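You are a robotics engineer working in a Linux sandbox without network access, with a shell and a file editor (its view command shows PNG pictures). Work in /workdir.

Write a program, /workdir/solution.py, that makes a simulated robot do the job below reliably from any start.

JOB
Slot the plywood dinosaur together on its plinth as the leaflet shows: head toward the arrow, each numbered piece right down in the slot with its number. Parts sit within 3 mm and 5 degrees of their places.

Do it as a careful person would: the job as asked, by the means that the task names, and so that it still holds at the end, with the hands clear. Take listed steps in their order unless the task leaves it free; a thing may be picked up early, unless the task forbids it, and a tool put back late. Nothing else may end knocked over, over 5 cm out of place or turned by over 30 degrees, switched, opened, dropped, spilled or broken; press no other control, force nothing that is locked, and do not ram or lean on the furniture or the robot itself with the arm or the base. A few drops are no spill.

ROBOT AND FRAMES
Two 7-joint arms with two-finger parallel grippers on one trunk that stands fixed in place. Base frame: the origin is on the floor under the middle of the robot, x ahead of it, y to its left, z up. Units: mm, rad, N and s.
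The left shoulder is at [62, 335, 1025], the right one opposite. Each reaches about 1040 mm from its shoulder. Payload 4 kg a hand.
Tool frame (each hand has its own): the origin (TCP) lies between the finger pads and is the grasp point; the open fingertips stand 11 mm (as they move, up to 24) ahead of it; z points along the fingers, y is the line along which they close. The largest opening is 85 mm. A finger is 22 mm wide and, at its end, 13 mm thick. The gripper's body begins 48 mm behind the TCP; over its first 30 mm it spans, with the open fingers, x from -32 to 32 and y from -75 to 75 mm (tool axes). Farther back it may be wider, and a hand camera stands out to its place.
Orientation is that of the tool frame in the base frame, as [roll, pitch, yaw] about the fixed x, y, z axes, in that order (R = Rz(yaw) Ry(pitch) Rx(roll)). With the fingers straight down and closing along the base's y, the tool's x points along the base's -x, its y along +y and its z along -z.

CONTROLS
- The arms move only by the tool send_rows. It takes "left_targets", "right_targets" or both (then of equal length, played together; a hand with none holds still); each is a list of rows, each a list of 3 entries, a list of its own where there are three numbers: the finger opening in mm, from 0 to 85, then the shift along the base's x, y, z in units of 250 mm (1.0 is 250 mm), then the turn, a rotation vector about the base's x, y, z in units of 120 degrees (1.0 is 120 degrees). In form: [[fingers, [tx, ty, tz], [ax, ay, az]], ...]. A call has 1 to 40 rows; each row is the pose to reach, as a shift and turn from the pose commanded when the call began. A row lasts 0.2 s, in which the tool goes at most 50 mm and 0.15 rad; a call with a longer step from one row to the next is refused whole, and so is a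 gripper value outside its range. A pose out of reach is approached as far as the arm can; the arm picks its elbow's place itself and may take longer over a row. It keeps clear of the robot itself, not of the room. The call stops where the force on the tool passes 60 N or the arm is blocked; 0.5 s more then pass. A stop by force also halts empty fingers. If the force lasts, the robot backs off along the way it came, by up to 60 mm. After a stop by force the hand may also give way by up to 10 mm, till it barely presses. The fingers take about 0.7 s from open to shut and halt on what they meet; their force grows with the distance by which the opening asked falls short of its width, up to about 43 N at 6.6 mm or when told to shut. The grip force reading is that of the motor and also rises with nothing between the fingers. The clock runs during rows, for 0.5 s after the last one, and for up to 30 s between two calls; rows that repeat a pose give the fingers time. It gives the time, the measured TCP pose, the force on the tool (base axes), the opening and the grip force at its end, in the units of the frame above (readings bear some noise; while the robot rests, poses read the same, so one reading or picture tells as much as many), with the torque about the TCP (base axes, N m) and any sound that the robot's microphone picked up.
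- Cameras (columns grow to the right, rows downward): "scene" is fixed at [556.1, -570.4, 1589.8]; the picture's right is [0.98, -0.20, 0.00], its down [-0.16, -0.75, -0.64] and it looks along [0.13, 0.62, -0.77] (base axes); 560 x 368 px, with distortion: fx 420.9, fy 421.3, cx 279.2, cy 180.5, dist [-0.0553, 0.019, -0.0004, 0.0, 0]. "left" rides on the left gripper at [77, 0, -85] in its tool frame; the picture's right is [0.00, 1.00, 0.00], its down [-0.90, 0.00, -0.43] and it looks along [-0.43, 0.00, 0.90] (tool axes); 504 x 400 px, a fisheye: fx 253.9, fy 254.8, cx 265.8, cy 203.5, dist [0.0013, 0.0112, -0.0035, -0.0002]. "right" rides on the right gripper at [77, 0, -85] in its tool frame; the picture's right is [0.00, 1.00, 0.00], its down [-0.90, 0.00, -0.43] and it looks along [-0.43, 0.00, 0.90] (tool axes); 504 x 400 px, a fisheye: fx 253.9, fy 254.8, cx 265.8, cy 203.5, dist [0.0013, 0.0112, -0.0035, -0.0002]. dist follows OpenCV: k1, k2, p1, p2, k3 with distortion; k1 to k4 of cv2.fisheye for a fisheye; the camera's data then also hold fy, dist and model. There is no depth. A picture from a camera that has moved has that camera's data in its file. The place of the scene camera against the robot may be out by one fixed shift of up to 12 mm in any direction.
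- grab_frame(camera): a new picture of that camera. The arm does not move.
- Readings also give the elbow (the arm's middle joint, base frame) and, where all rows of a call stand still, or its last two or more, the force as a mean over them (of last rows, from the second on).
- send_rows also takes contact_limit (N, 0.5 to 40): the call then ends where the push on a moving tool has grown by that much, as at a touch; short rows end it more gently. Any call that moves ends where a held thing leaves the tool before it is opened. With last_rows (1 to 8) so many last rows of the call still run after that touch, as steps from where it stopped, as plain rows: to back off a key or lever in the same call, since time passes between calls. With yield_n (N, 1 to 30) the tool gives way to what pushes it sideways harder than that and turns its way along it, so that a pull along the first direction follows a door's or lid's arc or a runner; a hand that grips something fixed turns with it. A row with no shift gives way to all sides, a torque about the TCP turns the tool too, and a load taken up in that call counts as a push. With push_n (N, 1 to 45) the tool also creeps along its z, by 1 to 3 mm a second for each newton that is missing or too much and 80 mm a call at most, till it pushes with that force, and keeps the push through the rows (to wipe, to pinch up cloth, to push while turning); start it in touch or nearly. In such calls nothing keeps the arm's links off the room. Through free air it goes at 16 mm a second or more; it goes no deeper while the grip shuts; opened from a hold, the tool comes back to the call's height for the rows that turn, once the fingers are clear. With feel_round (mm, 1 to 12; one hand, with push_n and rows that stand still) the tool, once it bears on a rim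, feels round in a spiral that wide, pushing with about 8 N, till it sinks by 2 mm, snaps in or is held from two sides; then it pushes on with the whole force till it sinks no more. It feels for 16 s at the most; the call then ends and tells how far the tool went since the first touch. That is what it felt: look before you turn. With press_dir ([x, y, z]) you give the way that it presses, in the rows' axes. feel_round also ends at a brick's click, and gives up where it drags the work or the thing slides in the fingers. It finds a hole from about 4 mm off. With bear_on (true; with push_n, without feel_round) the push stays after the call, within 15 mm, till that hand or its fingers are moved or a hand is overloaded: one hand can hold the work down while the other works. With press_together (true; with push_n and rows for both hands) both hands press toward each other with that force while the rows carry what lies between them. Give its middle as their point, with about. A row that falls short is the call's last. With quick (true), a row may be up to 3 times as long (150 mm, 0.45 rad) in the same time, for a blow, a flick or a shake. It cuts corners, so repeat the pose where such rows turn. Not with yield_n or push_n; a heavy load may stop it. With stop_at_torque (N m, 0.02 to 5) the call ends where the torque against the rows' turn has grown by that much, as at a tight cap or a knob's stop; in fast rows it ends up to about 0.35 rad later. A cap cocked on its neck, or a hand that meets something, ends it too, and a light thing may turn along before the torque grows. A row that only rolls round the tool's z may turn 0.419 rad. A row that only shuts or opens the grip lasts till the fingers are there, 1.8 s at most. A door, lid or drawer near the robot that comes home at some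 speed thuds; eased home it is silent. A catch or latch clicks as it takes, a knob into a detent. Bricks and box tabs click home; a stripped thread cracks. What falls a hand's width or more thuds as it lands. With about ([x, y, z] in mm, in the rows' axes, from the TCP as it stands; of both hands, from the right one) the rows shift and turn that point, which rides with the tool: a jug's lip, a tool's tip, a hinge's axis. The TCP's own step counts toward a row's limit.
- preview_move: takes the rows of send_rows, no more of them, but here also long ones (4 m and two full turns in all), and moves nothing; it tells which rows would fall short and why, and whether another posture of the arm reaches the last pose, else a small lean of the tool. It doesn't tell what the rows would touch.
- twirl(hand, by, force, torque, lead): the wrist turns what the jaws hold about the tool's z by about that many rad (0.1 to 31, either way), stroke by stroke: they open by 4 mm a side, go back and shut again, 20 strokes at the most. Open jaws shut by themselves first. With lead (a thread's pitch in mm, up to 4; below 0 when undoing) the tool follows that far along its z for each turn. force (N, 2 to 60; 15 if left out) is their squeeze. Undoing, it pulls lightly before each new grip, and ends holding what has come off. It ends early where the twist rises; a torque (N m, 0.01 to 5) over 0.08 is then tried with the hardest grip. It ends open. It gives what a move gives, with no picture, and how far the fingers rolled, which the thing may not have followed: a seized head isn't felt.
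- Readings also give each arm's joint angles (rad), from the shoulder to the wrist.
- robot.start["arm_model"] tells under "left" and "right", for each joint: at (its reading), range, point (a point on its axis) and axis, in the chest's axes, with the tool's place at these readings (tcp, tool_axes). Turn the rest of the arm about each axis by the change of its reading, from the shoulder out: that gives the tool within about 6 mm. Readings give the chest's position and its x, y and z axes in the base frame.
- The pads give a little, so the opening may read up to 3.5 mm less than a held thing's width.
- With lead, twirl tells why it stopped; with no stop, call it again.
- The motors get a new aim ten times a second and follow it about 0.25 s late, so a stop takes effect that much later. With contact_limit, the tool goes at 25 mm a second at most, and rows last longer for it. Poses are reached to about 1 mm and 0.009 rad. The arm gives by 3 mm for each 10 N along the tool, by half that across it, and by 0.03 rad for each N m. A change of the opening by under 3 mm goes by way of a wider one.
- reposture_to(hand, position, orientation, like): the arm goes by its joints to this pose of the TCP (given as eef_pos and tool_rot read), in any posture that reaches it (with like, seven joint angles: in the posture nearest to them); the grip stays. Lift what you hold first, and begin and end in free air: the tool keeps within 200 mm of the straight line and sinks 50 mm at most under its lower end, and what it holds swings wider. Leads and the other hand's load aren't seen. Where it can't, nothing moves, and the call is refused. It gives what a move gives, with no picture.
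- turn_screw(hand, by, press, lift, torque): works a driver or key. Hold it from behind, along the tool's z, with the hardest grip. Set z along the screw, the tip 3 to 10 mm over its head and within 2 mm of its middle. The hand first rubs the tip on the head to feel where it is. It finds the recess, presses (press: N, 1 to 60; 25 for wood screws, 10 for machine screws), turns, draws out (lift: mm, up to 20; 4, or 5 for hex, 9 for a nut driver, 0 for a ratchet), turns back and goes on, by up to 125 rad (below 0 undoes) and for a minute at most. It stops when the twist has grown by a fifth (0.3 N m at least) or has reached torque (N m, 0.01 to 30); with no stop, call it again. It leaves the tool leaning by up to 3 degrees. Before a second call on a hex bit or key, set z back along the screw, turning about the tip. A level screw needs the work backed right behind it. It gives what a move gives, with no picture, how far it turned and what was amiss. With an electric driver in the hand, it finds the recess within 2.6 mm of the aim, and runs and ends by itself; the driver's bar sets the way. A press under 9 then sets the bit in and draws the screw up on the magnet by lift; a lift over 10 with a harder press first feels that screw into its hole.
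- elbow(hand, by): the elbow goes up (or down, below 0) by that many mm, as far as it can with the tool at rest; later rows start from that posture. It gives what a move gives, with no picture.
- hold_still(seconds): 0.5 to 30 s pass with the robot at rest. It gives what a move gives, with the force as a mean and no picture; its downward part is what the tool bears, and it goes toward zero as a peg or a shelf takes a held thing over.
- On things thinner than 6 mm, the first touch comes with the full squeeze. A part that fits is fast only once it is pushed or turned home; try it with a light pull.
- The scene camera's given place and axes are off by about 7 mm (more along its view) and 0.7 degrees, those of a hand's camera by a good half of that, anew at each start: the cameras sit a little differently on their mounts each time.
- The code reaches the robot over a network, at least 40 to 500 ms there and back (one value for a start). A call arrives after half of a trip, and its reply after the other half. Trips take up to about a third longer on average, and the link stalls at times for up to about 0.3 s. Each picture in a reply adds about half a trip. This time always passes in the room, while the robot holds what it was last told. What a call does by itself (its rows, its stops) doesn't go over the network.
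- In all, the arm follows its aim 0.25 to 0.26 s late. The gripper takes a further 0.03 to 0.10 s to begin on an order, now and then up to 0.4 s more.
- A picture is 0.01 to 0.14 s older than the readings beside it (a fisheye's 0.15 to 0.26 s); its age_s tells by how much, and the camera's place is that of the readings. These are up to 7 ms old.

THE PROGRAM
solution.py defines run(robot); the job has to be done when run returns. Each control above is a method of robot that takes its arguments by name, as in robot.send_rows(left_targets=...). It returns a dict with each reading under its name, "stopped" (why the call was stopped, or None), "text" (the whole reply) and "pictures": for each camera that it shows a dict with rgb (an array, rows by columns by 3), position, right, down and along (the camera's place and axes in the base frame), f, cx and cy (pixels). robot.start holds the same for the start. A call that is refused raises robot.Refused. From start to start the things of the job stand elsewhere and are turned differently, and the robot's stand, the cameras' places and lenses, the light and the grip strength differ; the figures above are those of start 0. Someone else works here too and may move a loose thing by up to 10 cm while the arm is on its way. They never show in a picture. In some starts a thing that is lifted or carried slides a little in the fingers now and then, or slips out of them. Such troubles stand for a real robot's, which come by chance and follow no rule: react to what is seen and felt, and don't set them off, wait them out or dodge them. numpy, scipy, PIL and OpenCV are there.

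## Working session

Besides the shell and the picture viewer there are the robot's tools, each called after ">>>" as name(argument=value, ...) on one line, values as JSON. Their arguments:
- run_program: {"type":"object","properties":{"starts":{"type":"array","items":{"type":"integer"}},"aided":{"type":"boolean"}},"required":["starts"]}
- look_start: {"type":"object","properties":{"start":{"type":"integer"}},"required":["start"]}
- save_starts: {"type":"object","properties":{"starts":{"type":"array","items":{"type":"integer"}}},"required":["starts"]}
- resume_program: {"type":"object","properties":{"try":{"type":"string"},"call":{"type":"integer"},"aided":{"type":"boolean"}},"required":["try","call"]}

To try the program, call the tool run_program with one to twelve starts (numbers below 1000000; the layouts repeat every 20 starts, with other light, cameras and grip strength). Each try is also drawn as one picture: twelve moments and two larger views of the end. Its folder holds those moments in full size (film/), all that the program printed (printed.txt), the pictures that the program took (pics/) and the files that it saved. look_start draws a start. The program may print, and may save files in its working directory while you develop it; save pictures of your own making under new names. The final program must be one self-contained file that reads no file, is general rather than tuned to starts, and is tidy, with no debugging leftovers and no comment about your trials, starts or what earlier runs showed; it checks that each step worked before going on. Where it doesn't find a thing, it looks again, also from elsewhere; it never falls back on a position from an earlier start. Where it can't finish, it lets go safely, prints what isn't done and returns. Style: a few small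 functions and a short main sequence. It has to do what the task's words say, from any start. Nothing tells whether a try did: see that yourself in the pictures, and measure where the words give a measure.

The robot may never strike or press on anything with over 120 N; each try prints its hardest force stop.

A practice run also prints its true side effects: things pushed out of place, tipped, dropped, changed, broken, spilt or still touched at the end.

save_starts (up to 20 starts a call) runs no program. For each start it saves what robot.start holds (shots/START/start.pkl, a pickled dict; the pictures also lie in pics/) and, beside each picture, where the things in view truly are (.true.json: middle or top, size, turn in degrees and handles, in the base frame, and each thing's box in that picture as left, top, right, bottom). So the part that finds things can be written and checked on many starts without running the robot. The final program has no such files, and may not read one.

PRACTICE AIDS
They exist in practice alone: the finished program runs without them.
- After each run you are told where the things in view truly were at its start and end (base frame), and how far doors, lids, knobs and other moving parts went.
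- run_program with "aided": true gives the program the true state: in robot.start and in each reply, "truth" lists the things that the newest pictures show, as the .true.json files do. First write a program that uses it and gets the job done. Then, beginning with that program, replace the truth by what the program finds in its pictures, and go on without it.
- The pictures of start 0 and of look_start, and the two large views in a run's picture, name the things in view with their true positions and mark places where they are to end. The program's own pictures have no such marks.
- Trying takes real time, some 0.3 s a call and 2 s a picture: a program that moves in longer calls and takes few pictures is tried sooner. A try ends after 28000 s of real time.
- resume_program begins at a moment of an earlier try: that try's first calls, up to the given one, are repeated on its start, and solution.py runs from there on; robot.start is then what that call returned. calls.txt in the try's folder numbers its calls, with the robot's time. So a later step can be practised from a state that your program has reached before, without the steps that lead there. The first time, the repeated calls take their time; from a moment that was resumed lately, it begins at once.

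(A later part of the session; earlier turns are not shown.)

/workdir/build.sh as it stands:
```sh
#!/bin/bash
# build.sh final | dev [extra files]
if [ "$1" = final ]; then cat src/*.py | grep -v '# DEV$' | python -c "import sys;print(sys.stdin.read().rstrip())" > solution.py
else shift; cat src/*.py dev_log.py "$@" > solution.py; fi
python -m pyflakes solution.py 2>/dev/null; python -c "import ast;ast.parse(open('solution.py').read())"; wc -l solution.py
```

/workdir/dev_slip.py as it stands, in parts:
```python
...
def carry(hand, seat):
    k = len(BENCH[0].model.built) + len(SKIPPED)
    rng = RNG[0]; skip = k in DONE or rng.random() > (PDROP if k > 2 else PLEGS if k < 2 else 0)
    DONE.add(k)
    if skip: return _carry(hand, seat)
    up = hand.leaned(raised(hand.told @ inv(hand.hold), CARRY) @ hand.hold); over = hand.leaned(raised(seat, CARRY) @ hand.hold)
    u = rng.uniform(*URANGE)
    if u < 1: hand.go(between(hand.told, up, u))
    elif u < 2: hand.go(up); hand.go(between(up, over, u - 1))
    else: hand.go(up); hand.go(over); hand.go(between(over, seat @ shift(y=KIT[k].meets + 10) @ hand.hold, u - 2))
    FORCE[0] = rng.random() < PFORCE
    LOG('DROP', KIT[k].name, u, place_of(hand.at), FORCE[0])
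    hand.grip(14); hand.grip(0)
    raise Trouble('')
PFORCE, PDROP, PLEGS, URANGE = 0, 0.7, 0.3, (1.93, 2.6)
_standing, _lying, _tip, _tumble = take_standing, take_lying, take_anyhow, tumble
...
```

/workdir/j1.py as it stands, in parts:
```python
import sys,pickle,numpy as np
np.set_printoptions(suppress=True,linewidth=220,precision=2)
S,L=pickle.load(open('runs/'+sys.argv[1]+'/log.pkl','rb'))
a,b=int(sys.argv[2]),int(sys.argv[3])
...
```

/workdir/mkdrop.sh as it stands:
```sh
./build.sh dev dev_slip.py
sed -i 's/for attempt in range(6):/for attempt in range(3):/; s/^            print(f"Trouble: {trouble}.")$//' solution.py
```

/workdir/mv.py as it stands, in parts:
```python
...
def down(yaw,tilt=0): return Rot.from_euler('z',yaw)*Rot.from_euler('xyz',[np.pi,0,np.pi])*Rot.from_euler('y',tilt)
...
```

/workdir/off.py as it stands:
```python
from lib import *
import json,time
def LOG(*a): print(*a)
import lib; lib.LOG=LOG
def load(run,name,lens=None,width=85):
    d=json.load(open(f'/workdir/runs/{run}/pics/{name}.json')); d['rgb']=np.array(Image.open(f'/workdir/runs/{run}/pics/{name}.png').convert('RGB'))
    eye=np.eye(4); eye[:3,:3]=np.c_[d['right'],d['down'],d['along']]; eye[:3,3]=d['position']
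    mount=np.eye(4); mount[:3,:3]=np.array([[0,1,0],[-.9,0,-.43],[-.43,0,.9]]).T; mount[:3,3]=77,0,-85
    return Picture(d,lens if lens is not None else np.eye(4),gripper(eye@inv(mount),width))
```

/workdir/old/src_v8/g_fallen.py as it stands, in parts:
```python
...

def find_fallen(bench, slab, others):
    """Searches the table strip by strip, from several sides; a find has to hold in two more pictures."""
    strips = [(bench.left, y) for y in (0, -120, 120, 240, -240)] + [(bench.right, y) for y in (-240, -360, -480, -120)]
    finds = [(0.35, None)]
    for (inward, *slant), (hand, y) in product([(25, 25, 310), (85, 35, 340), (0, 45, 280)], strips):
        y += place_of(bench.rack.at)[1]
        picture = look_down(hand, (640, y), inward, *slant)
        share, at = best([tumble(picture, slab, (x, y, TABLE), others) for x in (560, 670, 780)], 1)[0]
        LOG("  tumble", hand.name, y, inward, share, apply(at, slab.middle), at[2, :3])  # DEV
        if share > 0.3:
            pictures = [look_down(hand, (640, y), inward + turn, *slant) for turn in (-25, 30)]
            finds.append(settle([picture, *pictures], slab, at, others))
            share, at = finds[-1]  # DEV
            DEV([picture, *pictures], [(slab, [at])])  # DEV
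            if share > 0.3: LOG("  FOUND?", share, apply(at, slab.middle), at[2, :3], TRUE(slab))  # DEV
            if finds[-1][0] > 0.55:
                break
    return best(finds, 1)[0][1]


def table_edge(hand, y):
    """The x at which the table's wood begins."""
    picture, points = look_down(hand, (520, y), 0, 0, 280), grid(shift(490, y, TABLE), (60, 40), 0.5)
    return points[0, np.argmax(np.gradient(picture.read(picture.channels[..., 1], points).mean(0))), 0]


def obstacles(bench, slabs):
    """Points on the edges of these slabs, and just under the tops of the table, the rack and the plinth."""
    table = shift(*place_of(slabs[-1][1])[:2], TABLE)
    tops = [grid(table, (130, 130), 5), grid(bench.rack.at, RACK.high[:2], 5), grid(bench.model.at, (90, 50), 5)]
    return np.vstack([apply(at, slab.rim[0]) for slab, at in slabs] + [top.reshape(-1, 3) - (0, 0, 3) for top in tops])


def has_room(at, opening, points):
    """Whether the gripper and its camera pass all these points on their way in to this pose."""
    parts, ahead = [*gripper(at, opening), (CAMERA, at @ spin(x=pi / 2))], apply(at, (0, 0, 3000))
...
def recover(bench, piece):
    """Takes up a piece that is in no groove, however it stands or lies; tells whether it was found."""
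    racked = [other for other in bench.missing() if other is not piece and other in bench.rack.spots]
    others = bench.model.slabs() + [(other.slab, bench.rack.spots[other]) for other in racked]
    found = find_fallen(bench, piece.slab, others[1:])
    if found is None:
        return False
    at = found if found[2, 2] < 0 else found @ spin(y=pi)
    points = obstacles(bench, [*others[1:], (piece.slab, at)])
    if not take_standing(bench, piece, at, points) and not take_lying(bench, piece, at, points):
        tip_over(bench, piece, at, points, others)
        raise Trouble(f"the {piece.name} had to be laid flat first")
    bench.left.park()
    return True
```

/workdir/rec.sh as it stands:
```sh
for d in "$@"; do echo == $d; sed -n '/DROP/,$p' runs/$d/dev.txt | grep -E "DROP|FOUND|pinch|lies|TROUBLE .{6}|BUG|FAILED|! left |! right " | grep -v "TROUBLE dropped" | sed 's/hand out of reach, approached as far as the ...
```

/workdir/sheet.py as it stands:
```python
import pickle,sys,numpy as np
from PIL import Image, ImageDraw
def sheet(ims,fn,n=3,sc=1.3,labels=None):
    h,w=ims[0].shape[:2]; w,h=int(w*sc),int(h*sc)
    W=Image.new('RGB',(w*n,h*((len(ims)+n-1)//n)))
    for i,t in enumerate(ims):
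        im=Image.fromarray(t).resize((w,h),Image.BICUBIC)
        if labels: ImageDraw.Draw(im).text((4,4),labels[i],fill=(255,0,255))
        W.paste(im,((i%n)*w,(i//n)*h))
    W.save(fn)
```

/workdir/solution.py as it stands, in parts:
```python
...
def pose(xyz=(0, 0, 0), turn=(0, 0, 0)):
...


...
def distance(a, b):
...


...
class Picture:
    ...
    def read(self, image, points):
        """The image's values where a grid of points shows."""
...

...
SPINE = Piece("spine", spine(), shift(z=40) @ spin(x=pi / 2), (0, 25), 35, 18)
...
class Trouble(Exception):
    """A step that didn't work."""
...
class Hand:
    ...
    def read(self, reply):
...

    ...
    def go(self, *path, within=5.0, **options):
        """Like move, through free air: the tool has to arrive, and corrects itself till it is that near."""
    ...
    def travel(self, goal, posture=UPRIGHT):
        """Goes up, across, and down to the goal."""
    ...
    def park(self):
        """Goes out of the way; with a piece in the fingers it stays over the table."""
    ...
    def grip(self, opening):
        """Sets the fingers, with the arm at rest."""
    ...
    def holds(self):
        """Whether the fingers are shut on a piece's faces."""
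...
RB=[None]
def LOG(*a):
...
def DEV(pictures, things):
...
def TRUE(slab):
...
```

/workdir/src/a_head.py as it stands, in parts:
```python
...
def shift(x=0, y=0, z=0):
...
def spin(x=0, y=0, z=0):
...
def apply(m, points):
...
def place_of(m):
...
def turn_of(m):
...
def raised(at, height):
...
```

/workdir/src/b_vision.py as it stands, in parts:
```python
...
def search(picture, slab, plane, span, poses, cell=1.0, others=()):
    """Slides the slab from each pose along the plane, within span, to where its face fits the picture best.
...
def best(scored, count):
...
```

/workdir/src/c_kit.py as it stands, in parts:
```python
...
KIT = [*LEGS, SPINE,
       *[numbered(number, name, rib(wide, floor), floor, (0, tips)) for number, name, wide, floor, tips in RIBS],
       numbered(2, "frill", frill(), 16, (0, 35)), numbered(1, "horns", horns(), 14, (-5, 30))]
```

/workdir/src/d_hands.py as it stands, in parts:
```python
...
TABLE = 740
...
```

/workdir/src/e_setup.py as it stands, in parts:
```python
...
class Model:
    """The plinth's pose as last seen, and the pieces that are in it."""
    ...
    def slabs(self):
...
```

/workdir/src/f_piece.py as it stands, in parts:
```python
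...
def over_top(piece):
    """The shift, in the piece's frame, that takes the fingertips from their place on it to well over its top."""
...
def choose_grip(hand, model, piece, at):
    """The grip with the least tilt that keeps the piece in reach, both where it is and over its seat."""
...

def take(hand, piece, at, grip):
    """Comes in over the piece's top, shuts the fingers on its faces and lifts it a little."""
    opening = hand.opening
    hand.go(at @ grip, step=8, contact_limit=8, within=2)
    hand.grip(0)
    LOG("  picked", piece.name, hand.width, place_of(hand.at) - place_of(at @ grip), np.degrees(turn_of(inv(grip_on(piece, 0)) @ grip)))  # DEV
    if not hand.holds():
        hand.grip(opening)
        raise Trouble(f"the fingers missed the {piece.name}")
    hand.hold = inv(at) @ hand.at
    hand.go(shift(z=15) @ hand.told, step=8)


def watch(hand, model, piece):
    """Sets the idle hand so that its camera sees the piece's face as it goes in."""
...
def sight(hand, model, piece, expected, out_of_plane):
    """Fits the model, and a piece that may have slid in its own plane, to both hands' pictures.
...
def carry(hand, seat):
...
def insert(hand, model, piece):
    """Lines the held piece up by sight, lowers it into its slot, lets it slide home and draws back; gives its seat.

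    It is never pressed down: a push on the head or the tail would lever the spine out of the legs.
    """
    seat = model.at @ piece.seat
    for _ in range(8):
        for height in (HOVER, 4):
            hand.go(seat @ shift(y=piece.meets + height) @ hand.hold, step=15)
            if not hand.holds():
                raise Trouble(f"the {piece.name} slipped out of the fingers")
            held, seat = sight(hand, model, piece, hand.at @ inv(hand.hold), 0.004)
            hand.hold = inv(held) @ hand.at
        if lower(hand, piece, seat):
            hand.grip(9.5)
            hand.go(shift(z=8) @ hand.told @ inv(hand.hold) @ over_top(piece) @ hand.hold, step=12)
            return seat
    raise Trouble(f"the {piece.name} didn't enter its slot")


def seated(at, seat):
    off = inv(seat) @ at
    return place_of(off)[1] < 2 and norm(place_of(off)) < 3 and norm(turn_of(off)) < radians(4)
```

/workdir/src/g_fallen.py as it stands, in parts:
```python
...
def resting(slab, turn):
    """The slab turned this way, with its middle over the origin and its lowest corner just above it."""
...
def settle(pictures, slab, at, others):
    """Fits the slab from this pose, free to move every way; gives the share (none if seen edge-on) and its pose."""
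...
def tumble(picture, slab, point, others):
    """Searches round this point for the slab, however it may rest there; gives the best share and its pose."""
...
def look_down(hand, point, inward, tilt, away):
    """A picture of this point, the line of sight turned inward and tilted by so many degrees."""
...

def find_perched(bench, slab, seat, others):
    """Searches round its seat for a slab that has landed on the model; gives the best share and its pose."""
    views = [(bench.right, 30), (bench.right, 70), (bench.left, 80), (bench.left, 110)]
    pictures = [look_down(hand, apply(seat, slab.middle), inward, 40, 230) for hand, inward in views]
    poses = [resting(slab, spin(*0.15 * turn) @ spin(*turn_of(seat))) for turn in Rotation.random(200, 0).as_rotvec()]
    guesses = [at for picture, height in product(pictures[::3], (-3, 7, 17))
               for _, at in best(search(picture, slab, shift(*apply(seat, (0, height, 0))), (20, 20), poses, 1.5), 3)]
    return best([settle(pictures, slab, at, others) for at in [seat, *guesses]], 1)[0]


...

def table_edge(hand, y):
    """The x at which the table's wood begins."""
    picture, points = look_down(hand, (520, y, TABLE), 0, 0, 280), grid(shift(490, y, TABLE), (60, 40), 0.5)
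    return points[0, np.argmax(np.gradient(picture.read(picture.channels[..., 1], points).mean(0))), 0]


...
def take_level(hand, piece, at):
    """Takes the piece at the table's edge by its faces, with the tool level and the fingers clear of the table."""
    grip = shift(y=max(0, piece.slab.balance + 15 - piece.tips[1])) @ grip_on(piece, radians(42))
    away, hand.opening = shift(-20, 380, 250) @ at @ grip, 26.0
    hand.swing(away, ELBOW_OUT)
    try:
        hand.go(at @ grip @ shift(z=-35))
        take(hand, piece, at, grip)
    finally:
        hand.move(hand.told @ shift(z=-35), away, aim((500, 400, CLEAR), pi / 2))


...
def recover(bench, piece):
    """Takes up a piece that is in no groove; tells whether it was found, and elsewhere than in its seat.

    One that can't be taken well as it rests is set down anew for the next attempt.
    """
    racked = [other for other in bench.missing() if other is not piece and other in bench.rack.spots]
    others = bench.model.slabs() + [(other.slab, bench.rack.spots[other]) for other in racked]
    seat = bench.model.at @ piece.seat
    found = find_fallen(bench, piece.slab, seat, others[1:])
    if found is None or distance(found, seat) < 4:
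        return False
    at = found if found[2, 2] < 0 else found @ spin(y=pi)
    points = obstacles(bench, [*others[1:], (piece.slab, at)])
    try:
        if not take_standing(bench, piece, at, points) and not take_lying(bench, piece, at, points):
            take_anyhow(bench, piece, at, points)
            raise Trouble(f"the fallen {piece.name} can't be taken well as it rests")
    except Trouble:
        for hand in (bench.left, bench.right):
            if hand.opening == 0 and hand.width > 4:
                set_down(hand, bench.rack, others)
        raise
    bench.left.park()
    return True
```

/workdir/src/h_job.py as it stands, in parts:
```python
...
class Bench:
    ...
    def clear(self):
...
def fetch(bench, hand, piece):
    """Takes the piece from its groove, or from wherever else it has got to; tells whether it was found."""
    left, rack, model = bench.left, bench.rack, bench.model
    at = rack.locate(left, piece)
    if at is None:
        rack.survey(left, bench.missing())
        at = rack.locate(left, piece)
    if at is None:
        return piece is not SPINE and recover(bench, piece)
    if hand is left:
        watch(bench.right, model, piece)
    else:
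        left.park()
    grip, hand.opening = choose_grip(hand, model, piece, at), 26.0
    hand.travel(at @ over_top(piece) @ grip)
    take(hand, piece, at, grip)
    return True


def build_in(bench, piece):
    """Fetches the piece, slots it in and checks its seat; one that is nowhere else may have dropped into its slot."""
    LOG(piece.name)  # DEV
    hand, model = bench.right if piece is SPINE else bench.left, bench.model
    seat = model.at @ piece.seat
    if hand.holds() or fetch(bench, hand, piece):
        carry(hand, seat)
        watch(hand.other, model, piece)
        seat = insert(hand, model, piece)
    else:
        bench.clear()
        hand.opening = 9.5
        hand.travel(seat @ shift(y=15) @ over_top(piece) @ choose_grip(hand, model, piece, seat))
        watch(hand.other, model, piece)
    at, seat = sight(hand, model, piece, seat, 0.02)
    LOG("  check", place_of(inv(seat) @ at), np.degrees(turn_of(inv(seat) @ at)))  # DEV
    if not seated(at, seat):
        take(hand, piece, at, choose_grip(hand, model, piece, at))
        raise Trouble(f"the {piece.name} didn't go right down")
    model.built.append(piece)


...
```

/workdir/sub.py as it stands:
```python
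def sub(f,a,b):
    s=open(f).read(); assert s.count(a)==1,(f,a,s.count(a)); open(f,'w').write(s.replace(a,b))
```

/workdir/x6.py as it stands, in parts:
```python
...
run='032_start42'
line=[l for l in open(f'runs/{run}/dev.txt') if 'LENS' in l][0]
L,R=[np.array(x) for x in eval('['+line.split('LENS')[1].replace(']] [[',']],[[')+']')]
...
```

>>> run_program(starts=[45,46,47], aided=true)

```text
start 45: the program ran to its end; ended at 3342 s after 1543 calls; force stops 0; side effects: tri horns is still touched; picture: runs/033_start45/film.png
truly, at the start (base frame, mm): model plinth middle [750.0, -267.0, 749.0], turned 44.0 degrees; fore leg piece middle [755.0, 129.0, 790.0], turned -90.0 degrees; hind leg piece middle [755.0, 17.0, 790.0], turned -90.0 degrees; dinosaur spine middle [643.0, 125.0, 772.0], turned -90.0 degrees; horn piece middle [699.0, 96.0, 779.0], turned -90.0 degrees; neck frill middle [755.0, 243.0, 780.0], turned -90.0 degrees; shoulder rib middle [587.0, 9.0, 776.0], turned -90.0 degrees; chest rib middle [699.0, 247.0, 781.0], turned -90.0 degrees; belly rib middle [699.0, 11.0, 785.0], turned -90.0 degrees; flank rib middle [587.0, 247.0, 778.0], turned -90.0 degrees; loin rib middle [587.0, 155.0, 773.0], turned -90.0 degrees; large tail bone middle [699.0, 157.0, 769.0], turned -90.0 degrees; small tail bone middle [587.0, 83.0, 767.0], turned -90.0 degrees; green plug middle [562.0, 416.0, 746.0], turned 180.0 degrees; blue plug middle [605.0, 438.0, 746.0], turned 180.0 degrees; yellow plug middle [691.0, 406.0, 746.0], turned 180.0 degrees
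truly, at the end (base frame, mm): model plinth middle [642.0, -149.0, 749.0], turned -126.0 degrees; fore leg piece middle [694.0, -77.0, 761.0], turned -24.0 degrees; hind leg piece middle [635.0, -134.0, 800.0], turned -34.0 degrees; dinosaur spine middle [674.0, -77.0, 815.0], turned -124.0 degrees; horn piece middle [625.0, 402.0, 997.0], turned 0.0 degrees; neck frill middle [724.0, -2.0, 807.0], turned -34.0 degrees; shoulder rib middle [698.0, -41.0, 809.0], turned -34.0 degrees; chest rib middle [686.0, -58.0, 813.0], turned -34.0 degrees; belly rib middle [675.0, -75.0, 817.0], turned -34.0 degrees; flank rib middle [664.0, -90.0, 828.0], turned -34.0 degrees; loin rib middle [653.0, -107.0, 836.0], turned -34.0 degrees; large tail bone middle [628.0, -144.0, 842.0], turned -34.0 degrees; small tail bone middle [615.0, -163.0, 843.0], turned -34.0 degrees; blue plug middle [605.0, 438.0, 746.0], turned 180.0 degrees; red plug middle [648.0, 452.0, 746.0], turned 180.0 degrees; green plug middle [562.0, 416.0, 746.0], turned 180.0 degrees

start 46: the program ran to its end; ended at 2606 s after 1079 calls; force stops 0; side effects: none; picture: runs/033_start46/film.png
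truly, at the start (base frame, mm): model plinth middle [645.0, -292.0, 749.0], turned -27.0 degrees; fore leg piece middle [755.0, 129.0, 790.0], turned -90.0 degrees; hind leg piece middle [755.0, 17.0, 790.0], turned -90.0 degrees; dinosaur spine middle [643.0, 125.0, 772.0], turned -90.0 degrees; horn piece middle [699.0, 96.0, 779.0], turned -90.0 degrees; neck frill middle [755.0, 243.0, 780.0], turned -90.0 degrees; shoulder rib middle [587.0, 9.0, 776.0], turned -90.0 degrees; chest rib middle [699.0, 247.0, 781.0], turned -90.0 degrees; belly rib middle [699.0, 11.0, 785.0], turned -90.0 degrees; flank rib middle [587.0, 247.0, 778.0], turned -90.0 degrees; loin rib middle [587.0, 155.0, 773.0], turned -90.0 degrees; large tail bone middle [699.0, 157.0, 769.0], turned -90.0 degrees; small tail bone middle [587.0, 83.0, 767.0], turned -90.0 degrees; green plug middle [562.0, 416.0, 746.0], turned 180.0 degrees; blue plug middle [605.0, 438.0, 746.0], turned 180.0 degrees; yellow plug middle [691.0, 406.0, 746.0], turned 180.0 degrees
truly, at the end (base frame, mm): model plinth middle [624.0, -165.0, 749.0], turned -130.0 degrees; fore leg piece middle [665.0, -117.0, 789.0], turned -40.0 degrees; hind leg piece middle [583.0, -213.0, 789.0], turned -40.0 degrees; dinosaur spine middle [623.0, -166.0, 824.0], turned -130.0 degrees; horn piece middle [695.0, -82.0, 846.0], turned -40.0 degrees; neck frill middle [680.0, -99.0, 842.0], turned -39.0 degrees; shoulder rib middle [651.0, -133.0, 830.0], turned -40.0 degrees; chest rib middle [638.0, -149.0, 828.0], turned -40.0 degrees; belly rib middle [624.0, -165.0, 826.0], turned -41.0 degrees; flank rib middle [610.0, -181.0, 831.0], turned -41.0 degrees; loin rib middle [597.0, -197.0, 833.0], turned -41.0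 degrees; large tail bone middle [568.0, -231.0, 826.0], turned -40.0 degrees; small tail bone middle [553.0, -248.0, 821.0], turned -41.0 degrees; plywood dinosaur leaflet middle [958.0, -122.0, 873.0], turned -86.0 degrees; planet gear middle [681.0, -485.0, 747.0], turned -83.0 degrees; planet gear middle [596.0, -480.0, 747.0], turned -90.0 degrees
[]

start 47: the program ran to its end; ended at 4245 s after 1830 calls; force stops 0; side effects: none; picture: runs/033_start47/film.png
truly, at the start (base frame, mm): model plinth middle [649.0, -161.0, 749.0], turned -90.0 degrees; fore leg piece middle [755.0, 179.0, 790.0], turned -90.0 degrees; hind leg piece middle [755.0, 67.0, 790.0], turned -90.0 degrees; dinosaur spine middle [643.0, 175.0, 772.0], turned -90.0 degrees; horn piece middle [699.0, 146.0, 779.0], turned -90.0 degrees; neck frill middle [755.0, 293.0, 780.0], turned -90.0 degrees; shoulder rib middle [587.0, 59.0, 776.0], turned -90.0 degrees; chest rib middle [699.0, 297.0, 781.0], turned -90.0 degrees; belly rib middle [699.0, 61.0, 785.0], turned -90.0 degrees; flank rib middle [587.0, 297.0, 778.0], turned -90.0 degrees; loin rib middle [587.0, 205.0, 773.0], turned -90.0 degrees; large tail bone middle [699.0, 207.0, 769.0], turned -90.0 degrees; small tail bone middle [587.0, 133.0, 767.0], turned -90.0 degrees; planet gear middle [596.0, -430.0, 747.0], turned -90.0 degrees; green plug middle [562.0, 466.0, 746.0], turned 180.0 degrees; blue plug middle [605.0, 488.0, 746.0], turned 180.0 degrees
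truly, at the end (base frame, mm): model plinth middle [624.0, -111.0, 749.0], turned -130.0 degrees; fore leg piece middle [664.0, -62.0, 789.0], turned -40.0 degrees; hind leg piece middle [584.0, -160.0, 789.0], turned -40.0 degrees; dinosaur spine middle [623.0, -112.0, 824.0], turned -130.0 degrees; horn piece middle [699.0, 146.0, 779.0], turned -90.0 degrees; neck frill middle [755.0, 293.0, 780.0], turned -90.0 degrees; shoulder rib middle [651.0, -79.0, 830.0], turned -40.0 degrees; chest rib middle [637.0, -95.0, 828.0], turned -40.0 degrees; belly rib middle [624.0, -111.0, 827.0], turned -40.0 degrees; flank rib middle [591.0, -136.0, 838.0], turned 48.0 degrees; loin rib middle [597.0, -150.0, 872.0], turned -39.0 degrees; large tail bone middle [699.0, 207.0, 769.0], turned -90.0 degrees; small tail bone middle [587.0, 133.0, 767.0], turned -90.0 degrees; planet gear middle [596.0, -430.0, 747.0], turned -90.0 degrees; red plug middle [648.0, 502.0, 746.0], turned 180.0 degrees; planet gear middle [681.0, -435.0, 747.0], turned -83.0 degrees
```

```bash
cd /workdir && ./rec.sh 033_start45 033_start46 033_start47 | cut -c1-140
```

```text
== 033_start45
314 DROP chest rib (4) 2.29 [ 627.3 -134.3  949.6] False
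372   FOUND perched? 0.37 [ 634.41 -139.69  828.34] [0.27 0.49 0.6 ] ('true', [634.0, -139.0, 828.0], 0)
640 DROP loin rib (7) 2.4 [ 588.9 -183.5  933. ] False
698   FOUND perched? 0.3 [ 609.1  -168.27  823.41] [ -4.64  -9.84 -25.29] ('true', [595.0, -189.0, 833.0], 0)
952 DROP small tail bone (9) 2.57 [ 547.1 -236.6  911.3] False
1010   FOUND perched? 0.34 [ 554.34 -243.07  821.59] [-0.03  0.59  1.16] ('true', [555.0, -242.0, 821.0], 0)
1200 DROP frill (2) 2.3 [668.2 -81.2 937.6] False
1258   FOUND perched? 0.54 [674.64 -87.47 842.13] [0.07 0.28 0.03] ('true', [675.0, -87.0, 842.0], 0)
1449 DROP horns (1) 2.19 [679.7 -62.3 937.9] False
1507   FOUND perched? 0.61 [690.77 -71.22 852.52] [-0.12  6.71  1.08] ('true', [691.0, -71.0, 852.0], 6)
1524 TROUBLE "the model or the horns (1) isn't where it should be")
1539 TROUBLE "the plinth isn't in sight")
1540 FAILED horns (1) ('true', [625.0, 402.0, 997.0], 19)
== 033_start46
158 DROP fore legs 2.54 [ 657.3 -109.   908.4] False
216   FOUND perched? 0.55 [ 666.89 -117.22  801.71] [ 1.99 12.21 -0.95] ('true', [667.0, -117.0, 801.0], 0)
244   FOUND? 0.65 [ 667.44 -117.52  802.21] [-0.  1.  0.] ('true', [667.0, -117.0, 801.0], 0)
408 DROP belly rib (5) 2.03 [ 617.6 -160.   973.4] False
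466   FOUND perched? 0.36 [ 623.98 -165.36  826.75] [0.58 0.25 0.44] ('true', [624.0, -165.0, 826.0], 0)
794 DROP frill (2) 2.57 [670.9 -90.4 925. ] False
852   FOUND perched? 0.52 [680.13 -98.48 841.99] [-0.19  0.14  0.63] ('true', [680.0, -99.0, 842.0], 0)
== 033_start47
206 DROP shoulder rib (3) 2.04 [644.6 -75.3 957.2] False
264   FOUND perched? 0.41 [650.13 -79.16 830.61] [-0.15  0.76  0.84] ('true', [650.0, -79.0, 830.0], 0)
474 DROP chest rib (4) 2.02 [631.8 -90.2 967.7] False
532   FOUND perched? 0.35 [637.12 -95.48 828.85] [ 0.16  1.   -0.78] ('true', [637.0, -96.0, 828.0], 0)
771 DROP flank rib (6) 1.95 [605.4 -99.3 962. ] False
829   FOUND perched? 0.18 [ 621.85 -107.72  838.59] [ -6.33   8.39 -30.92] ('true', [592.0, -136.0, 838.0], 82)
1033 TROUBLE "the model or the flank rib (6) isn't where it should be")
1089   FOUND perched? 0.18 [ 622.31 -109.3   841.21] [ -2.14  11.58 -32.19] ('true', [592.0, -136.0, 838.0], 82)
1293 TROUBLE "the model or the flank rib (6) isn't where it should be")
1294 FAILED flank rib (6) ('true', [592.0, -136.0, 838.0], 82)
1315 DROP loin rib (7) 2.08 [ 591.4 -137.9  950.5] False
1373   FOUND perched? 0.15 [ 578.19 -135.88  849.24] [-18.66  16.48  11.33] ('true', [597.0, -150.0, 872.0], 36)
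1570 TROUBLE "the model or the loin rib (7) isn't where it should be")
1626   FOUND perched? 0.15 [ 603.41 -143.31  860.56] [-6.09 30.16 -8.53] ('true', [597.0, -150.0, 872.0], 36)
1822 TROUBLE "the model or the loin rib (7) isn't where it should be")
1823 FAILED loin rib (7) ('true', [597.0, -150.0, 872.0], 36)
```

```bash
cd /workdir && awk '$1>=1507 && $1<=1545' runs/033_start45/dev.txt | grep -vE "REFUSED|tumble" | cut -c1-200 | head -30; python j1.py 033_start45 1507 1524 | cut -c1-200; ls runs/033_start45/pics | awk -F_ '$1>1480' | grep png | tr '\n' ' '
```

```text
1507   FOUND perched? 0.61 [690.77 -71.22 852.52] [-0.12  6.71  1.08] ('true', [691.0, -71.0, 852.0], 6)
1512   picked horns (1) 5.9 [ 0.11  1.28 -1.48] [ 0. 20.  0.]
1524    guess 0.66 0.66 [ 0.39 -0.04  0.  ]
1524   sight [0.01 0.15 0.05 0.1  0.13 0.09 0.08 0.07 0.03 0.01 0.   0.1 ] 0.62 off [ 1.05 -2.9  -0.04] [ 0.04 -0.05  0.65] model [2.27 2.1  0.3 ]
1524 TROUBLE "the model or the horns (1) isn't where it should be")
1533 plinth 0.14 [ 642.2  -149.77  758.  ] -125.76
1536 plinth 0.1 [ 638.46 -150.21  758.  ] -125.39
1539 plinth 0.13 [ 644.17 -150.04  758.  ] -123.25
1539 TROUBLE "the plinth isn't in sight")
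1540 FAILED horns (1) ('true', [625.0, 402.0, 997.0], 19)
1507 send_r l [ 733.   57. 1018.] [-2.91 -0.86 -1.91] w 11.6 [-0.16  1.28 -1.41  0.51  0.44  1.45  1.43] 
1508 repost l [ 688.  -65. 1019.] [ 3.1  -0.33 -0.64] w 11.6 [ 0.64  0.91  0.4   0.59 -0.43  1.36  0.24] 
1509 send_r l [688. -66. 932.] [ 3.1  -0.25 -0.64] w 11.6 [ 0.64  1.01  0.38  0.64 -0.41  1.29  0.24] 
1510 send_r l [683. -62. 872.] [ 3.1  -0.25 -0.65] w 11.6 [ 0.67  1.02  0.4   0.81 -0.46  1.13  0.31] 
1511 send_r l [682. -62. 872.] [ 3.1  -0.25 -0.65] w 5.9 [ 0.67  1.02  0.4   0.81 -0.46  1.13  0.31] 
1512 send_r l [682. -63. 886.] [ 3.1  -0.25 -0.65] w 5.9 [ 0.67  1.01  0.4   0.8  -0.45  1.16  0.3 ] 
1513 send_r l [ 684.  -62. 1018.] [ 3.1  -0.3  -0.64] w 5.9 [ 0.63  0.92  0.4   0.57 -0.42  1.4   0.23] 
1514 repost l [ 620.  402. 1020.] [-3.14  0.    0.  ] w 5.9 [-0.12  0.64  0.02  1.03 -0.01  1.47  0.13] 
1515 send_r l [ 620.  402. 1020.] [3.14 0.   0.  ] w 5.9 [-0.13  0.65  0.01  1.03 -0.01  1.47  0.14] 
1516 send_r l [620. 402. 950.] [3.14 0.   0.  ] w 5.9 [-0.13  0.68  0.01  1.19 -0.01  1.28  0.14] 
1517 send_r l [679. -60. 945.] [-3.13 -0.35 -0.66] w 5.9 [ 0.49  0.86 -0.14  0.92  0.1   1.01  0.06] 
1518 repost r [ 718. -226. 1020.] [ 2.09 -0.09  2.98] w 84.7 [-0.25  0.97  0.02  0.88  2.09 -1.56  0.23] 
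1519 send_r r [ 718. -226.  950.] [ 2.08 -0.09  2.99] w 26.5 [-0.26  1.05 -0.01  0.95  2.1  -1.48  0.35] 
1520 send_r r [ 723. -157.  909.] [ 2.09 -0.09  2.99] w 26.5 [-0.16  1.09 -0.02  1.02  2.06 -1.35  0.39] 
1521 send_r l [677. -60. 925.] [-3.13 -0.35 -0.66] w 5.9 [ 0.49  0.87 -0.14  0.97  0.1   0.95  0.05] 
1522 grab_frame left
1523 grab_frame right
1482_right.png 1496_right.png 1506_left.png 1507_right.png 1511_left.png 1533_right.png 1538_left.png 1542_left.png 1546_left.png 1548_left.png 1550_left.png 1552_left.png 1554_left.png 1556_left.png 1560_left.png 1566_right.png 1570_right.png 1576_left.png 1580_left.png 1597_left.png 1598_right.png 1607_right.png 1610_right.png 1613_right.png 1614_scene.png 1617_scene.png 
```

```bash
cd /workdir && python - <<'E'
from sheet import *
import pickle
n=['1566_right','1570_right','1576_left','1580_left','1597_left','1598_right']
sheet([np.array(Image.open(f'runs/033_start45/pics/{k}.png').convert('RGB')) for k in n],'v/a.png',3,1.2,n)
s,L=pickle.load(open('runs/033_start45/log.pkl','rb'))
for i in range(1507,1516): print(i,L[i][2].get('left_ft_force'),L[i][2].get('left_finger_force'),L[i][2].get('stopped'), [l for l in L[i][2]['text'].split('\n') if 'heard' in l or 'sound' in l])
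E
```

```text
1507 [-0.7, 0.5, 0.7] 0.1 None []
1508 [-0.5, 0.6, -0.5] 0.1 None []
1509 [-0.2, 0.6, -0.2] 0.0 None []
1510 [0.6, 0.2, 0.0] 0.0 None []
1511 [0.4, 0.3, -0.9] 33.1 None []
1512 [-0.6, -0.1, -1.6] 32.8 None []
1513 [0.4, 0.2, -0.6] 33.1 None []
1514 [-0.6, 0.7, -0.8] 33.2 None []
1515 [0.2, 0.5, -0.1] 33.1 None []
```

View /workdir/v/a.png

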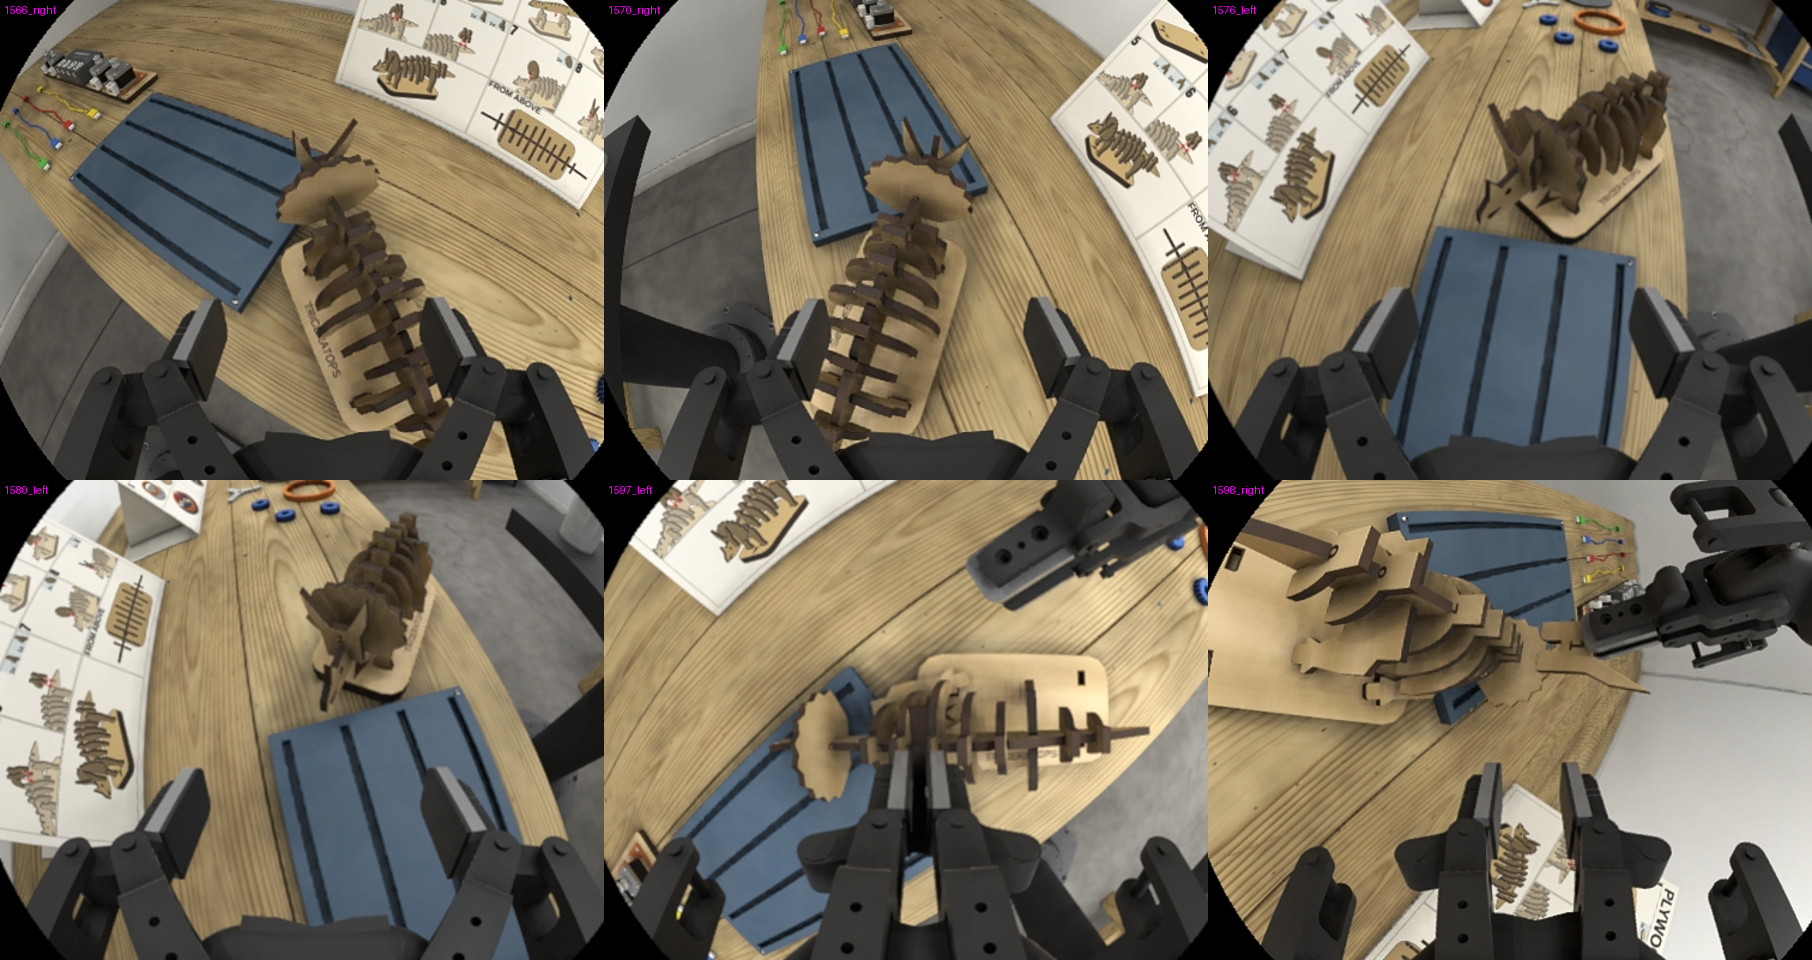

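```bash
cd /workdir && ls runs/033_start47/pics | awk -F_ '$1>820 && $1<900' | grep png | tr '\n' ' '; grep -E "plinth 0" runs/033_start47/dev.txt | awk '$1>771 && $1<830'; ls runs/033_start47/pics | awk -F_ '$1>1370 && $1<1470' | grep png | tr '\n' ' '
```

```text
822_left.png 842_right.png 847_left.png 852_left.png 856_left.png 858_left.png 860_left.png 862_left.png 864_left.png 866_left.png 870_left.png 876_right.png 880_right.png 886_left.png 890_left.png 895_left.png 899_left.png 782 plinth 0.43 [ 623.44 -111.22  758.  ] -129.93
1373_left.png 1396_right.png 1401_left.png 1405_left.png 1409_left.png 1411_left.png 1413_left.png 1415_left.png 1417_left.png 1419_left.png 1423_left.png 1430_right.png 1434_right.png 1440_left.png 1444_left.png 1448_left.png 1452_left.png 1456_left.png 1460_left.png 1464_left.png 
```

```bash
cd /workdir && cat > x7.py <<'E'
from off import *
import re,sys
run='033_start47'
line=[l for l in open(f'runs/{run}/dev.txt') if 'LENS' in l][0]
L,R=[np.array(x) for x in eval('['+line.split('LENS')[1].replace(']] [[',']],[[')+']')]
m=Model(); m.at=shift(623.44,-111.22,758)@spin(z=radians(-129.93))
def tumble2(picture, slab, point, others,mask=()):
    guesses, size = [shift(*point) @ shift(*-slab.middle)], norm(slab.high - slab.middle) ** 0.5
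    for count, spread, span, cell, keep in [(6000, 1, 65, 0.5, 8), (200, 0.1, 12, 0.25, 1)]:
        changes, found = spread * Rotation.random(count, 0).as_rotvec(), []
        for at in guesses:
            plane, turn = shift(*apply(at, slab.middle)[:2], point[2] + 8), spin(*turn_of(at))
            poses = [resting(slab, spin(*change) @ turn) for change in changes]
            found += best(search(picture, slab, plane, (span, span), poses, cell * size, mask), keep)
        guesses = [at for _, at in found]
    return guesses
piece=KIT[6]; m.built=KIT[:6]; others=m.slabs()[1:]; seat=m.at@piece.seat
names=['876_right','880_right','886_left','890_left']
P=[load(run,n,L if 'left' in n else R) for n in names]
sheet([p.data['rgb'] for p in P],'v/a.png',4,1,names)
for k in range(4):
  for mask in ((),others):
    t=time.time()
    g=tumble2(P[k],piece.slab,place_of(raised(seat,TABLE+80)),others,mask)
    r=best([settle(P,piece.slab,at,others) for at in g],1)[0]
    print(k,len(mask),round(r[0],2),apply(r[1],piece.slab.middle),r[1][2,:3],round(time.time()-t,1))
E
python x7.py
```

```text
0 0 0.09 [ 557.65 -180.41  864.35] [-0.44  0.71  0.54] 15.1
0 6 0.09 [ 554.56 -175.45  860.64] [-0.44  0.62  0.65] 11.4
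1 0 0.13 [ 632.63 -115.52  852.02] [ 0.84 -0.55 -0.02] 9.1
1 6 0.08 [ 671.76 -131.97  852.33] [ 0.87 -0.24  0.43] 11.3
2 0 0.09 [ 557.02 -135.96  839.78] [ 0.25  0.17 -0.95] 13.0
2 6 0.09 [563.68 -62.85 842.06] [-0.47 -0.1  -0.88] 17.6
3 0 0.14 [ 585.59 -182.08  857.26] [ 0.5  -0.72 -0.49] 18.0
3 6 0.12 [ 591.28 -164.49  871.08] [0.96 0.28 0.01] 16.8
```

View /workdir/v/a.png

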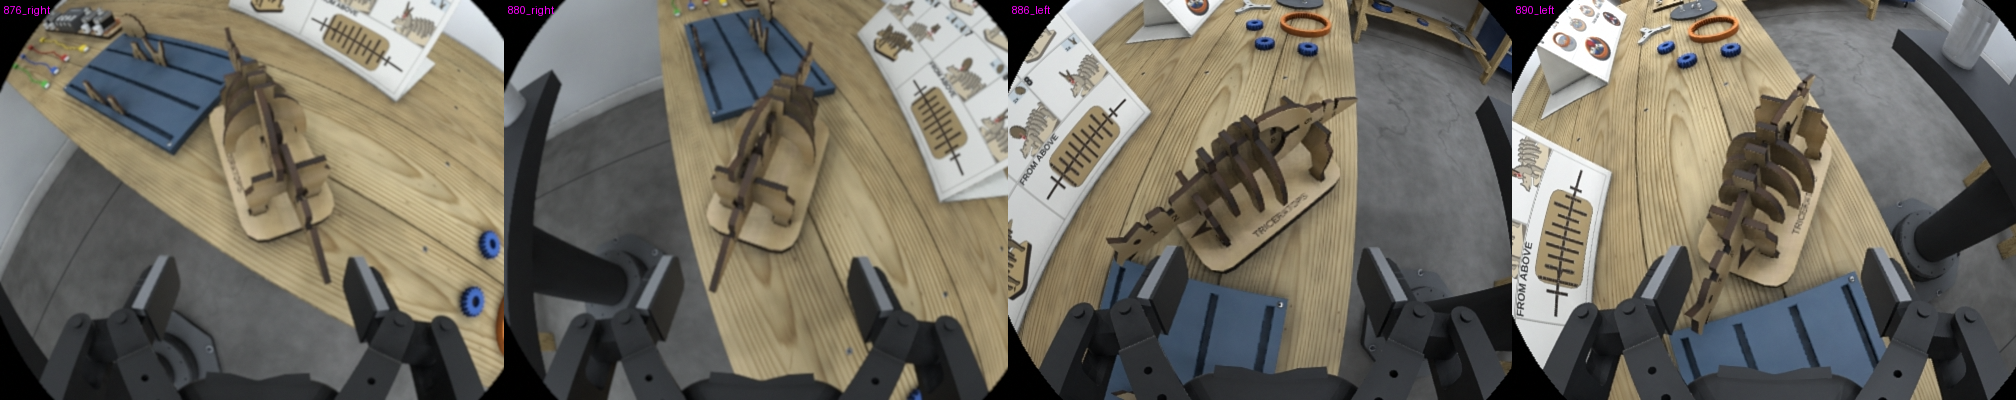

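```bash
cd /workdir && python - <<'E'
from sub import sub
f='src/f_piece.py'; g='src/g_fallen.py'; h='src/h_job.py'
sub(f,'''def take(hand, piece, at, grip):''','''def take(hand, piece, at, grip, lift=15):''')
sub(f,'''    hand.go(shift(z=15) @ hand.told, step=8)
''','''    hand.go(shift(z=lift) @ hand.told, step=8)


def let_go(hand, piece):
    """Opens the fingers a little, so that the piece slides home between them, and draws back."""
    hand.grip(9.5)
    hand.go(shift(z=8) @ hand.told @ inv(hand.hold) @ over_top(piece) @ hand.hold, step=12)
''')
sub(f,'''            hand.grip(9.5)
            hand.go(shift(z=8) @ hand.told @ inv(hand.hold) @ over_top(piece) @ hand.hold, step=12)
            return seat
    raise Trouble(f"the {piece.name} didn't enter its slot")


def seated(at, seat):
    off = inv(seat) @ at
    return place_of(off)[1] < 2 and norm(place_of(off)) < 3 and norm(turn_of(off)) < radians(4)
''','''            let_go(hand, piece)
            return seat
    raise Trouble(f"the {piece.name} didn't enter its slot")


def check_seat(hand, model, piece, expected):
    """Makes sure that the piece is right down. One that hangs is set straight: a pull could lift the whole model."""
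    for _ in range(4):
        at, seat = sight(hand, model, piece, expected, 0.02)
        height = place_of(inv(seat) @ at)[1]
        LOG("  check", place_of(inv(seat) @ at), np.degrees(turn_of(inv(seat) @ at)), TRUE(piece.slab))  # DEV
        if height < 2 and distance(at, seat) < 3 and norm(turn_of(inv(seat) @ at)) < radians(4):
            return
        grip, hand.opening, expected = choose_grip(hand, model, piece, at), 12.0, seat
        hand.go(at @ over_top(piece) @ grip)
        take(hand, piece, at, grip, 0)
        hand.go(seat @ shift(y=height + 1) @ hand.hold, step=3, contact_limit=6, within=1)
        let_go(hand, piece)
    raise Trouble(f"the {piece.name} didn't go right down")
''')
sub(g,'''    """Takes up a piece that is in no groove; tells whether it was found, and elsewhere than in its seat.

    One that can't be taken well as it rests is set down anew for the next attempt.
    """''','''    """Takes up a piece that is in no groove, unless it has landed at its seat; gives where it was found, or None.

    One that can't be taken well as it rests is set down anew for the next attempt.
    """''')
sub(g,'''    if found is None or distance(found, seat) < 4:
        return False
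''','''    if found is None or (distance(found, seat) < 25 and norm(turn_of(inv(seat) @ found)) < 0.5):
        return found
''')
sub(g,'''    bench.left.park()
    return True
''','''    bench.left.park()
    return found
''')
sub(h,'''or from wherever else it has got to; tells whether it was found."""''','''or from wherever else it has got to; gives where it was found, or None."""''')
sub(h,'''        return piece is not SPINE and recover(bench, piece)''','''        return None if piece is SPINE else recover(bench, piece)''')
sub(h,'''    take(hand, piece, at, grip)
    return True
''','''    take(hand, piece, at, grip)
    return at
''')
s=open(h).read()
a=s.index('    seat = model.at @ piece.seat\n    if hand.holds() or'); b=s.index('    model.built.append(piece)')
s=s[:a]+'''    found = None if hand.holds() else fetch(bench, hand, piece)
    at = model.at @ piece.seat
    if hand.holds():
        carry(hand, at)
        watch(hand.other, model, piece)
        at = insert(hand, model, piece)
    else:
        bench.clear()
        at, hand.opening = at if found is None else found, 9.5
        hand.travel(at @ shift(y=15) @ over_top(piece) @ choose_grip(hand, model, piece, at))
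        watch(hand.other, model, piece)
    check_seat(hand, model, piece, at)
'''+s[b:]
open(h,'w').write(s)
E
./build.sh final; awk 'length>120' solution.py; sed -n '/^def build_in/,/^def inspect/p' solution.py
```

```text
1192 solution.py
def build_in(bench, piece):
    """Fetches the piece, slots it in and checks its seat; one that is nowhere else may have dropped into its slot."""
    hand, model = bench.right if piece is SPINE else bench.left, bench.model
    found = None if hand.holds() else fetch(bench, hand, piece)
    at = model.at @ piece.seat
    if hand.holds():
        carry(hand, at)
        watch(hand.other, model, piece)
        at = insert(hand, model, piece)
    else:
        bench.clear()
        at, hand.opening = at if found is None else found, 9.5
        hand.travel(at @ shift(y=15) @ over_top(piece) @ choose_grip(hand, model, piece, at))
        watch(hand.other, model, piece)
    check_seat(hand, model, piece, at)
    model.built.append(piece)


def inspect(bench):
```

```bash
cd /workdir && python - <<'E'
from sub import sub
f='src/f_piece.py'; g='src/g_fallen.py'; h='src/h_job.py'
s=open(g).read()
a=s.index('def find_perched('); b=s.index('def table_edge(')
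s=s[:a]+'''def find_fallen(bench, slab, others):
    """Searches the table strip by strip, from several sides; a find has to hold in two more pictures."""
    strips = [(bench.left, y) for y in (0, -120, 120, 240, -240)] + [(bench.right, y) for y in (-240, -360, -480, -120)]
    finds = [(0.35, None)]
    for (inward, *slant), (hand, y) in product([(25, 25, 310), (85, 35, 340), (0, 45, 280)], strips):
        y += place_of(bench.rack.at)[1]
        picture = look_down(hand, (640, y, TABLE), inward, *slant)
        share, at = best([tumble(picture, slab, (x, y, TABLE), others) for x in (560, 670, 780)], 1)[0]
        LOG("  tumble", hand.name, y, inward, share, apply(at, slab.middle), at[2, :3])  # DEV
        if share > 0.3:
            pictures = [look_down(hand, (640, y, TABLE), inward + turn, *slant) for turn in (-25, 30)]
            finds.append(settle([picture, *pictures], slab, at, others))
            share, at = finds[-1]  # DEV
            DEV([picture, *pictures], [(slab, [at])])  # DEV
            if share > 0.3: LOG("  FOUND?", share, apply(at, slab.middle), at[2, :3], TRUE(slab))  # DEV
            if finds[-1][0] > 0.55:
                break
    return best(finds, 1)[0][1]


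def find_perched(bench, piece):
    """The pose of a piece that may have landed on the model: its seat, unless one round about there fits well."""
    slab, seat = piece.slab, bench.model.at @ piece.seat
    views = [(bench.right, 30), (bench.right, 70), (bench.left, 80), (bench.left, 110)]
    pictures = [look_down(hand, apply(seat, slab.middle), inward, 40, 230) for hand, inward in views]
    poses = [resting(slab, spin(*0.15 * turn) @ spin(*turn_of(seat))) for turn in Rotation.random(200, 0).as_rotvec()]
    guesses = [at for picture, height in product(pictures[::3], (-3, 7, 17))
               for _, at in best(search(picture, slab, shift(*apply(seat, (0, height, 0))), (20, 20), poses, 1.5), 3)]
    finds = [settle(pictures, slab, at, bench.model.slabs()[1:]) for at in [seat, *guesses]]
    share, at = best(finds, 1)[0]  # DEV
    LOG("  FOUND perched?", share, finds[0][0], apply(at, slab.middle), place_of(inv(seat) @ at), TRUE(slab))  # DEV
    return best([(0.38, seat), *finds], 1)[0][1]


'''+s[b:]
open(g,'w').write(s)
sub(g,'''unless it has landed at its seat; gives where it was found, or None.''','''however it stands or lies; tells whether it was found.''')
sub(g,'''    seat = bench.model.at @ piece.seat
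    found = find_fallen(bench, piece.slab, seat, others[1:])
    if found is None or (distance(found, seat) < 25 and norm(turn_of(inv(seat) @ found)) < 0.5):
        return found
''','''    found = find_fallen(bench, piece.slab, others[1:])
    if found is None:
        return False
''')
sub(g,'''    bench.left.park()
    return found
''','''    bench.left.park()
    return True
''')
sub(h,'''gives where it was found, or None."""''','''tells whether it was found."""''')
sub(h,'''        return None if piece is SPINE else recover(bench, piece)''','''        return piece is not SPINE and recover(bench, piece)''')
sub(h,'''    take(hand, piece, at, grip)
    return at
''','''    take(hand, piece, at, grip)
    return True
''')
s=open(h).read()
a=s.index('    found = None if hand.holds()'); b=s.index('    model.built.append(piece)')
s=s[:a]+'''    if hand.holds() or fetch(bench, hand, piece):
        carry(hand, model.at @ piece.seat)
        watch(hand.other, model, piece)
        at = insert(hand, model, piece)
    else:
        at = model.at @ piece.seat if piece is SPINE else find_perched(bench, piece)
        bench.clear()
        hand.opening = 9.5
        hand.travel(at @ shift(y=15) @ over_top(piece) @ choose_grip(hand, model, piece, at))
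        watch(hand.other, model, piece)
    check_seat(hand, model, piece, at)
'''+s[b:]
s=s.replace('may have dropped into its slot.','may have landed on the model.')
open(h,'w').write(s)
s=open('dev_slip.py').read()
s=s.replace('''    hand.grip(14); hand.grip(0)''','''    if u > 2:
        hand.go(hand.told @ inv(hand.hold) @ pose((rng.normal(0, 1), 0, rng.choice([-1, 1]) * rng.uniform(2, 8))) @ hand.hold)
    hand.grip(14); hand.grip(0)''').replace('(1.93, 2.6)','(2.6, 3)')
s+='''
_fallen = find_fallen
def find_fallen(bench, slab, others):
    RB[0].grab_frame(camera='scene')
    t = TRUE(slab)
    if t is not None and t[1][2] > 812 or (t is not None and t[2] < 10 and norm(np.subtract(t[1], place_of(bench.model.at))[:2]) < 80): return None
    return _fallen(bench, slab, others)
'''
open('dev_slip.py','w').write(s)
E
sed -i 's/FOUND|/FOUND|check|/' rec.sh; ./build.sh final; awk 'length>120' solution.py; ./mkdrop.sh
```

```text
1192 solution.py
1333 solution.py
```

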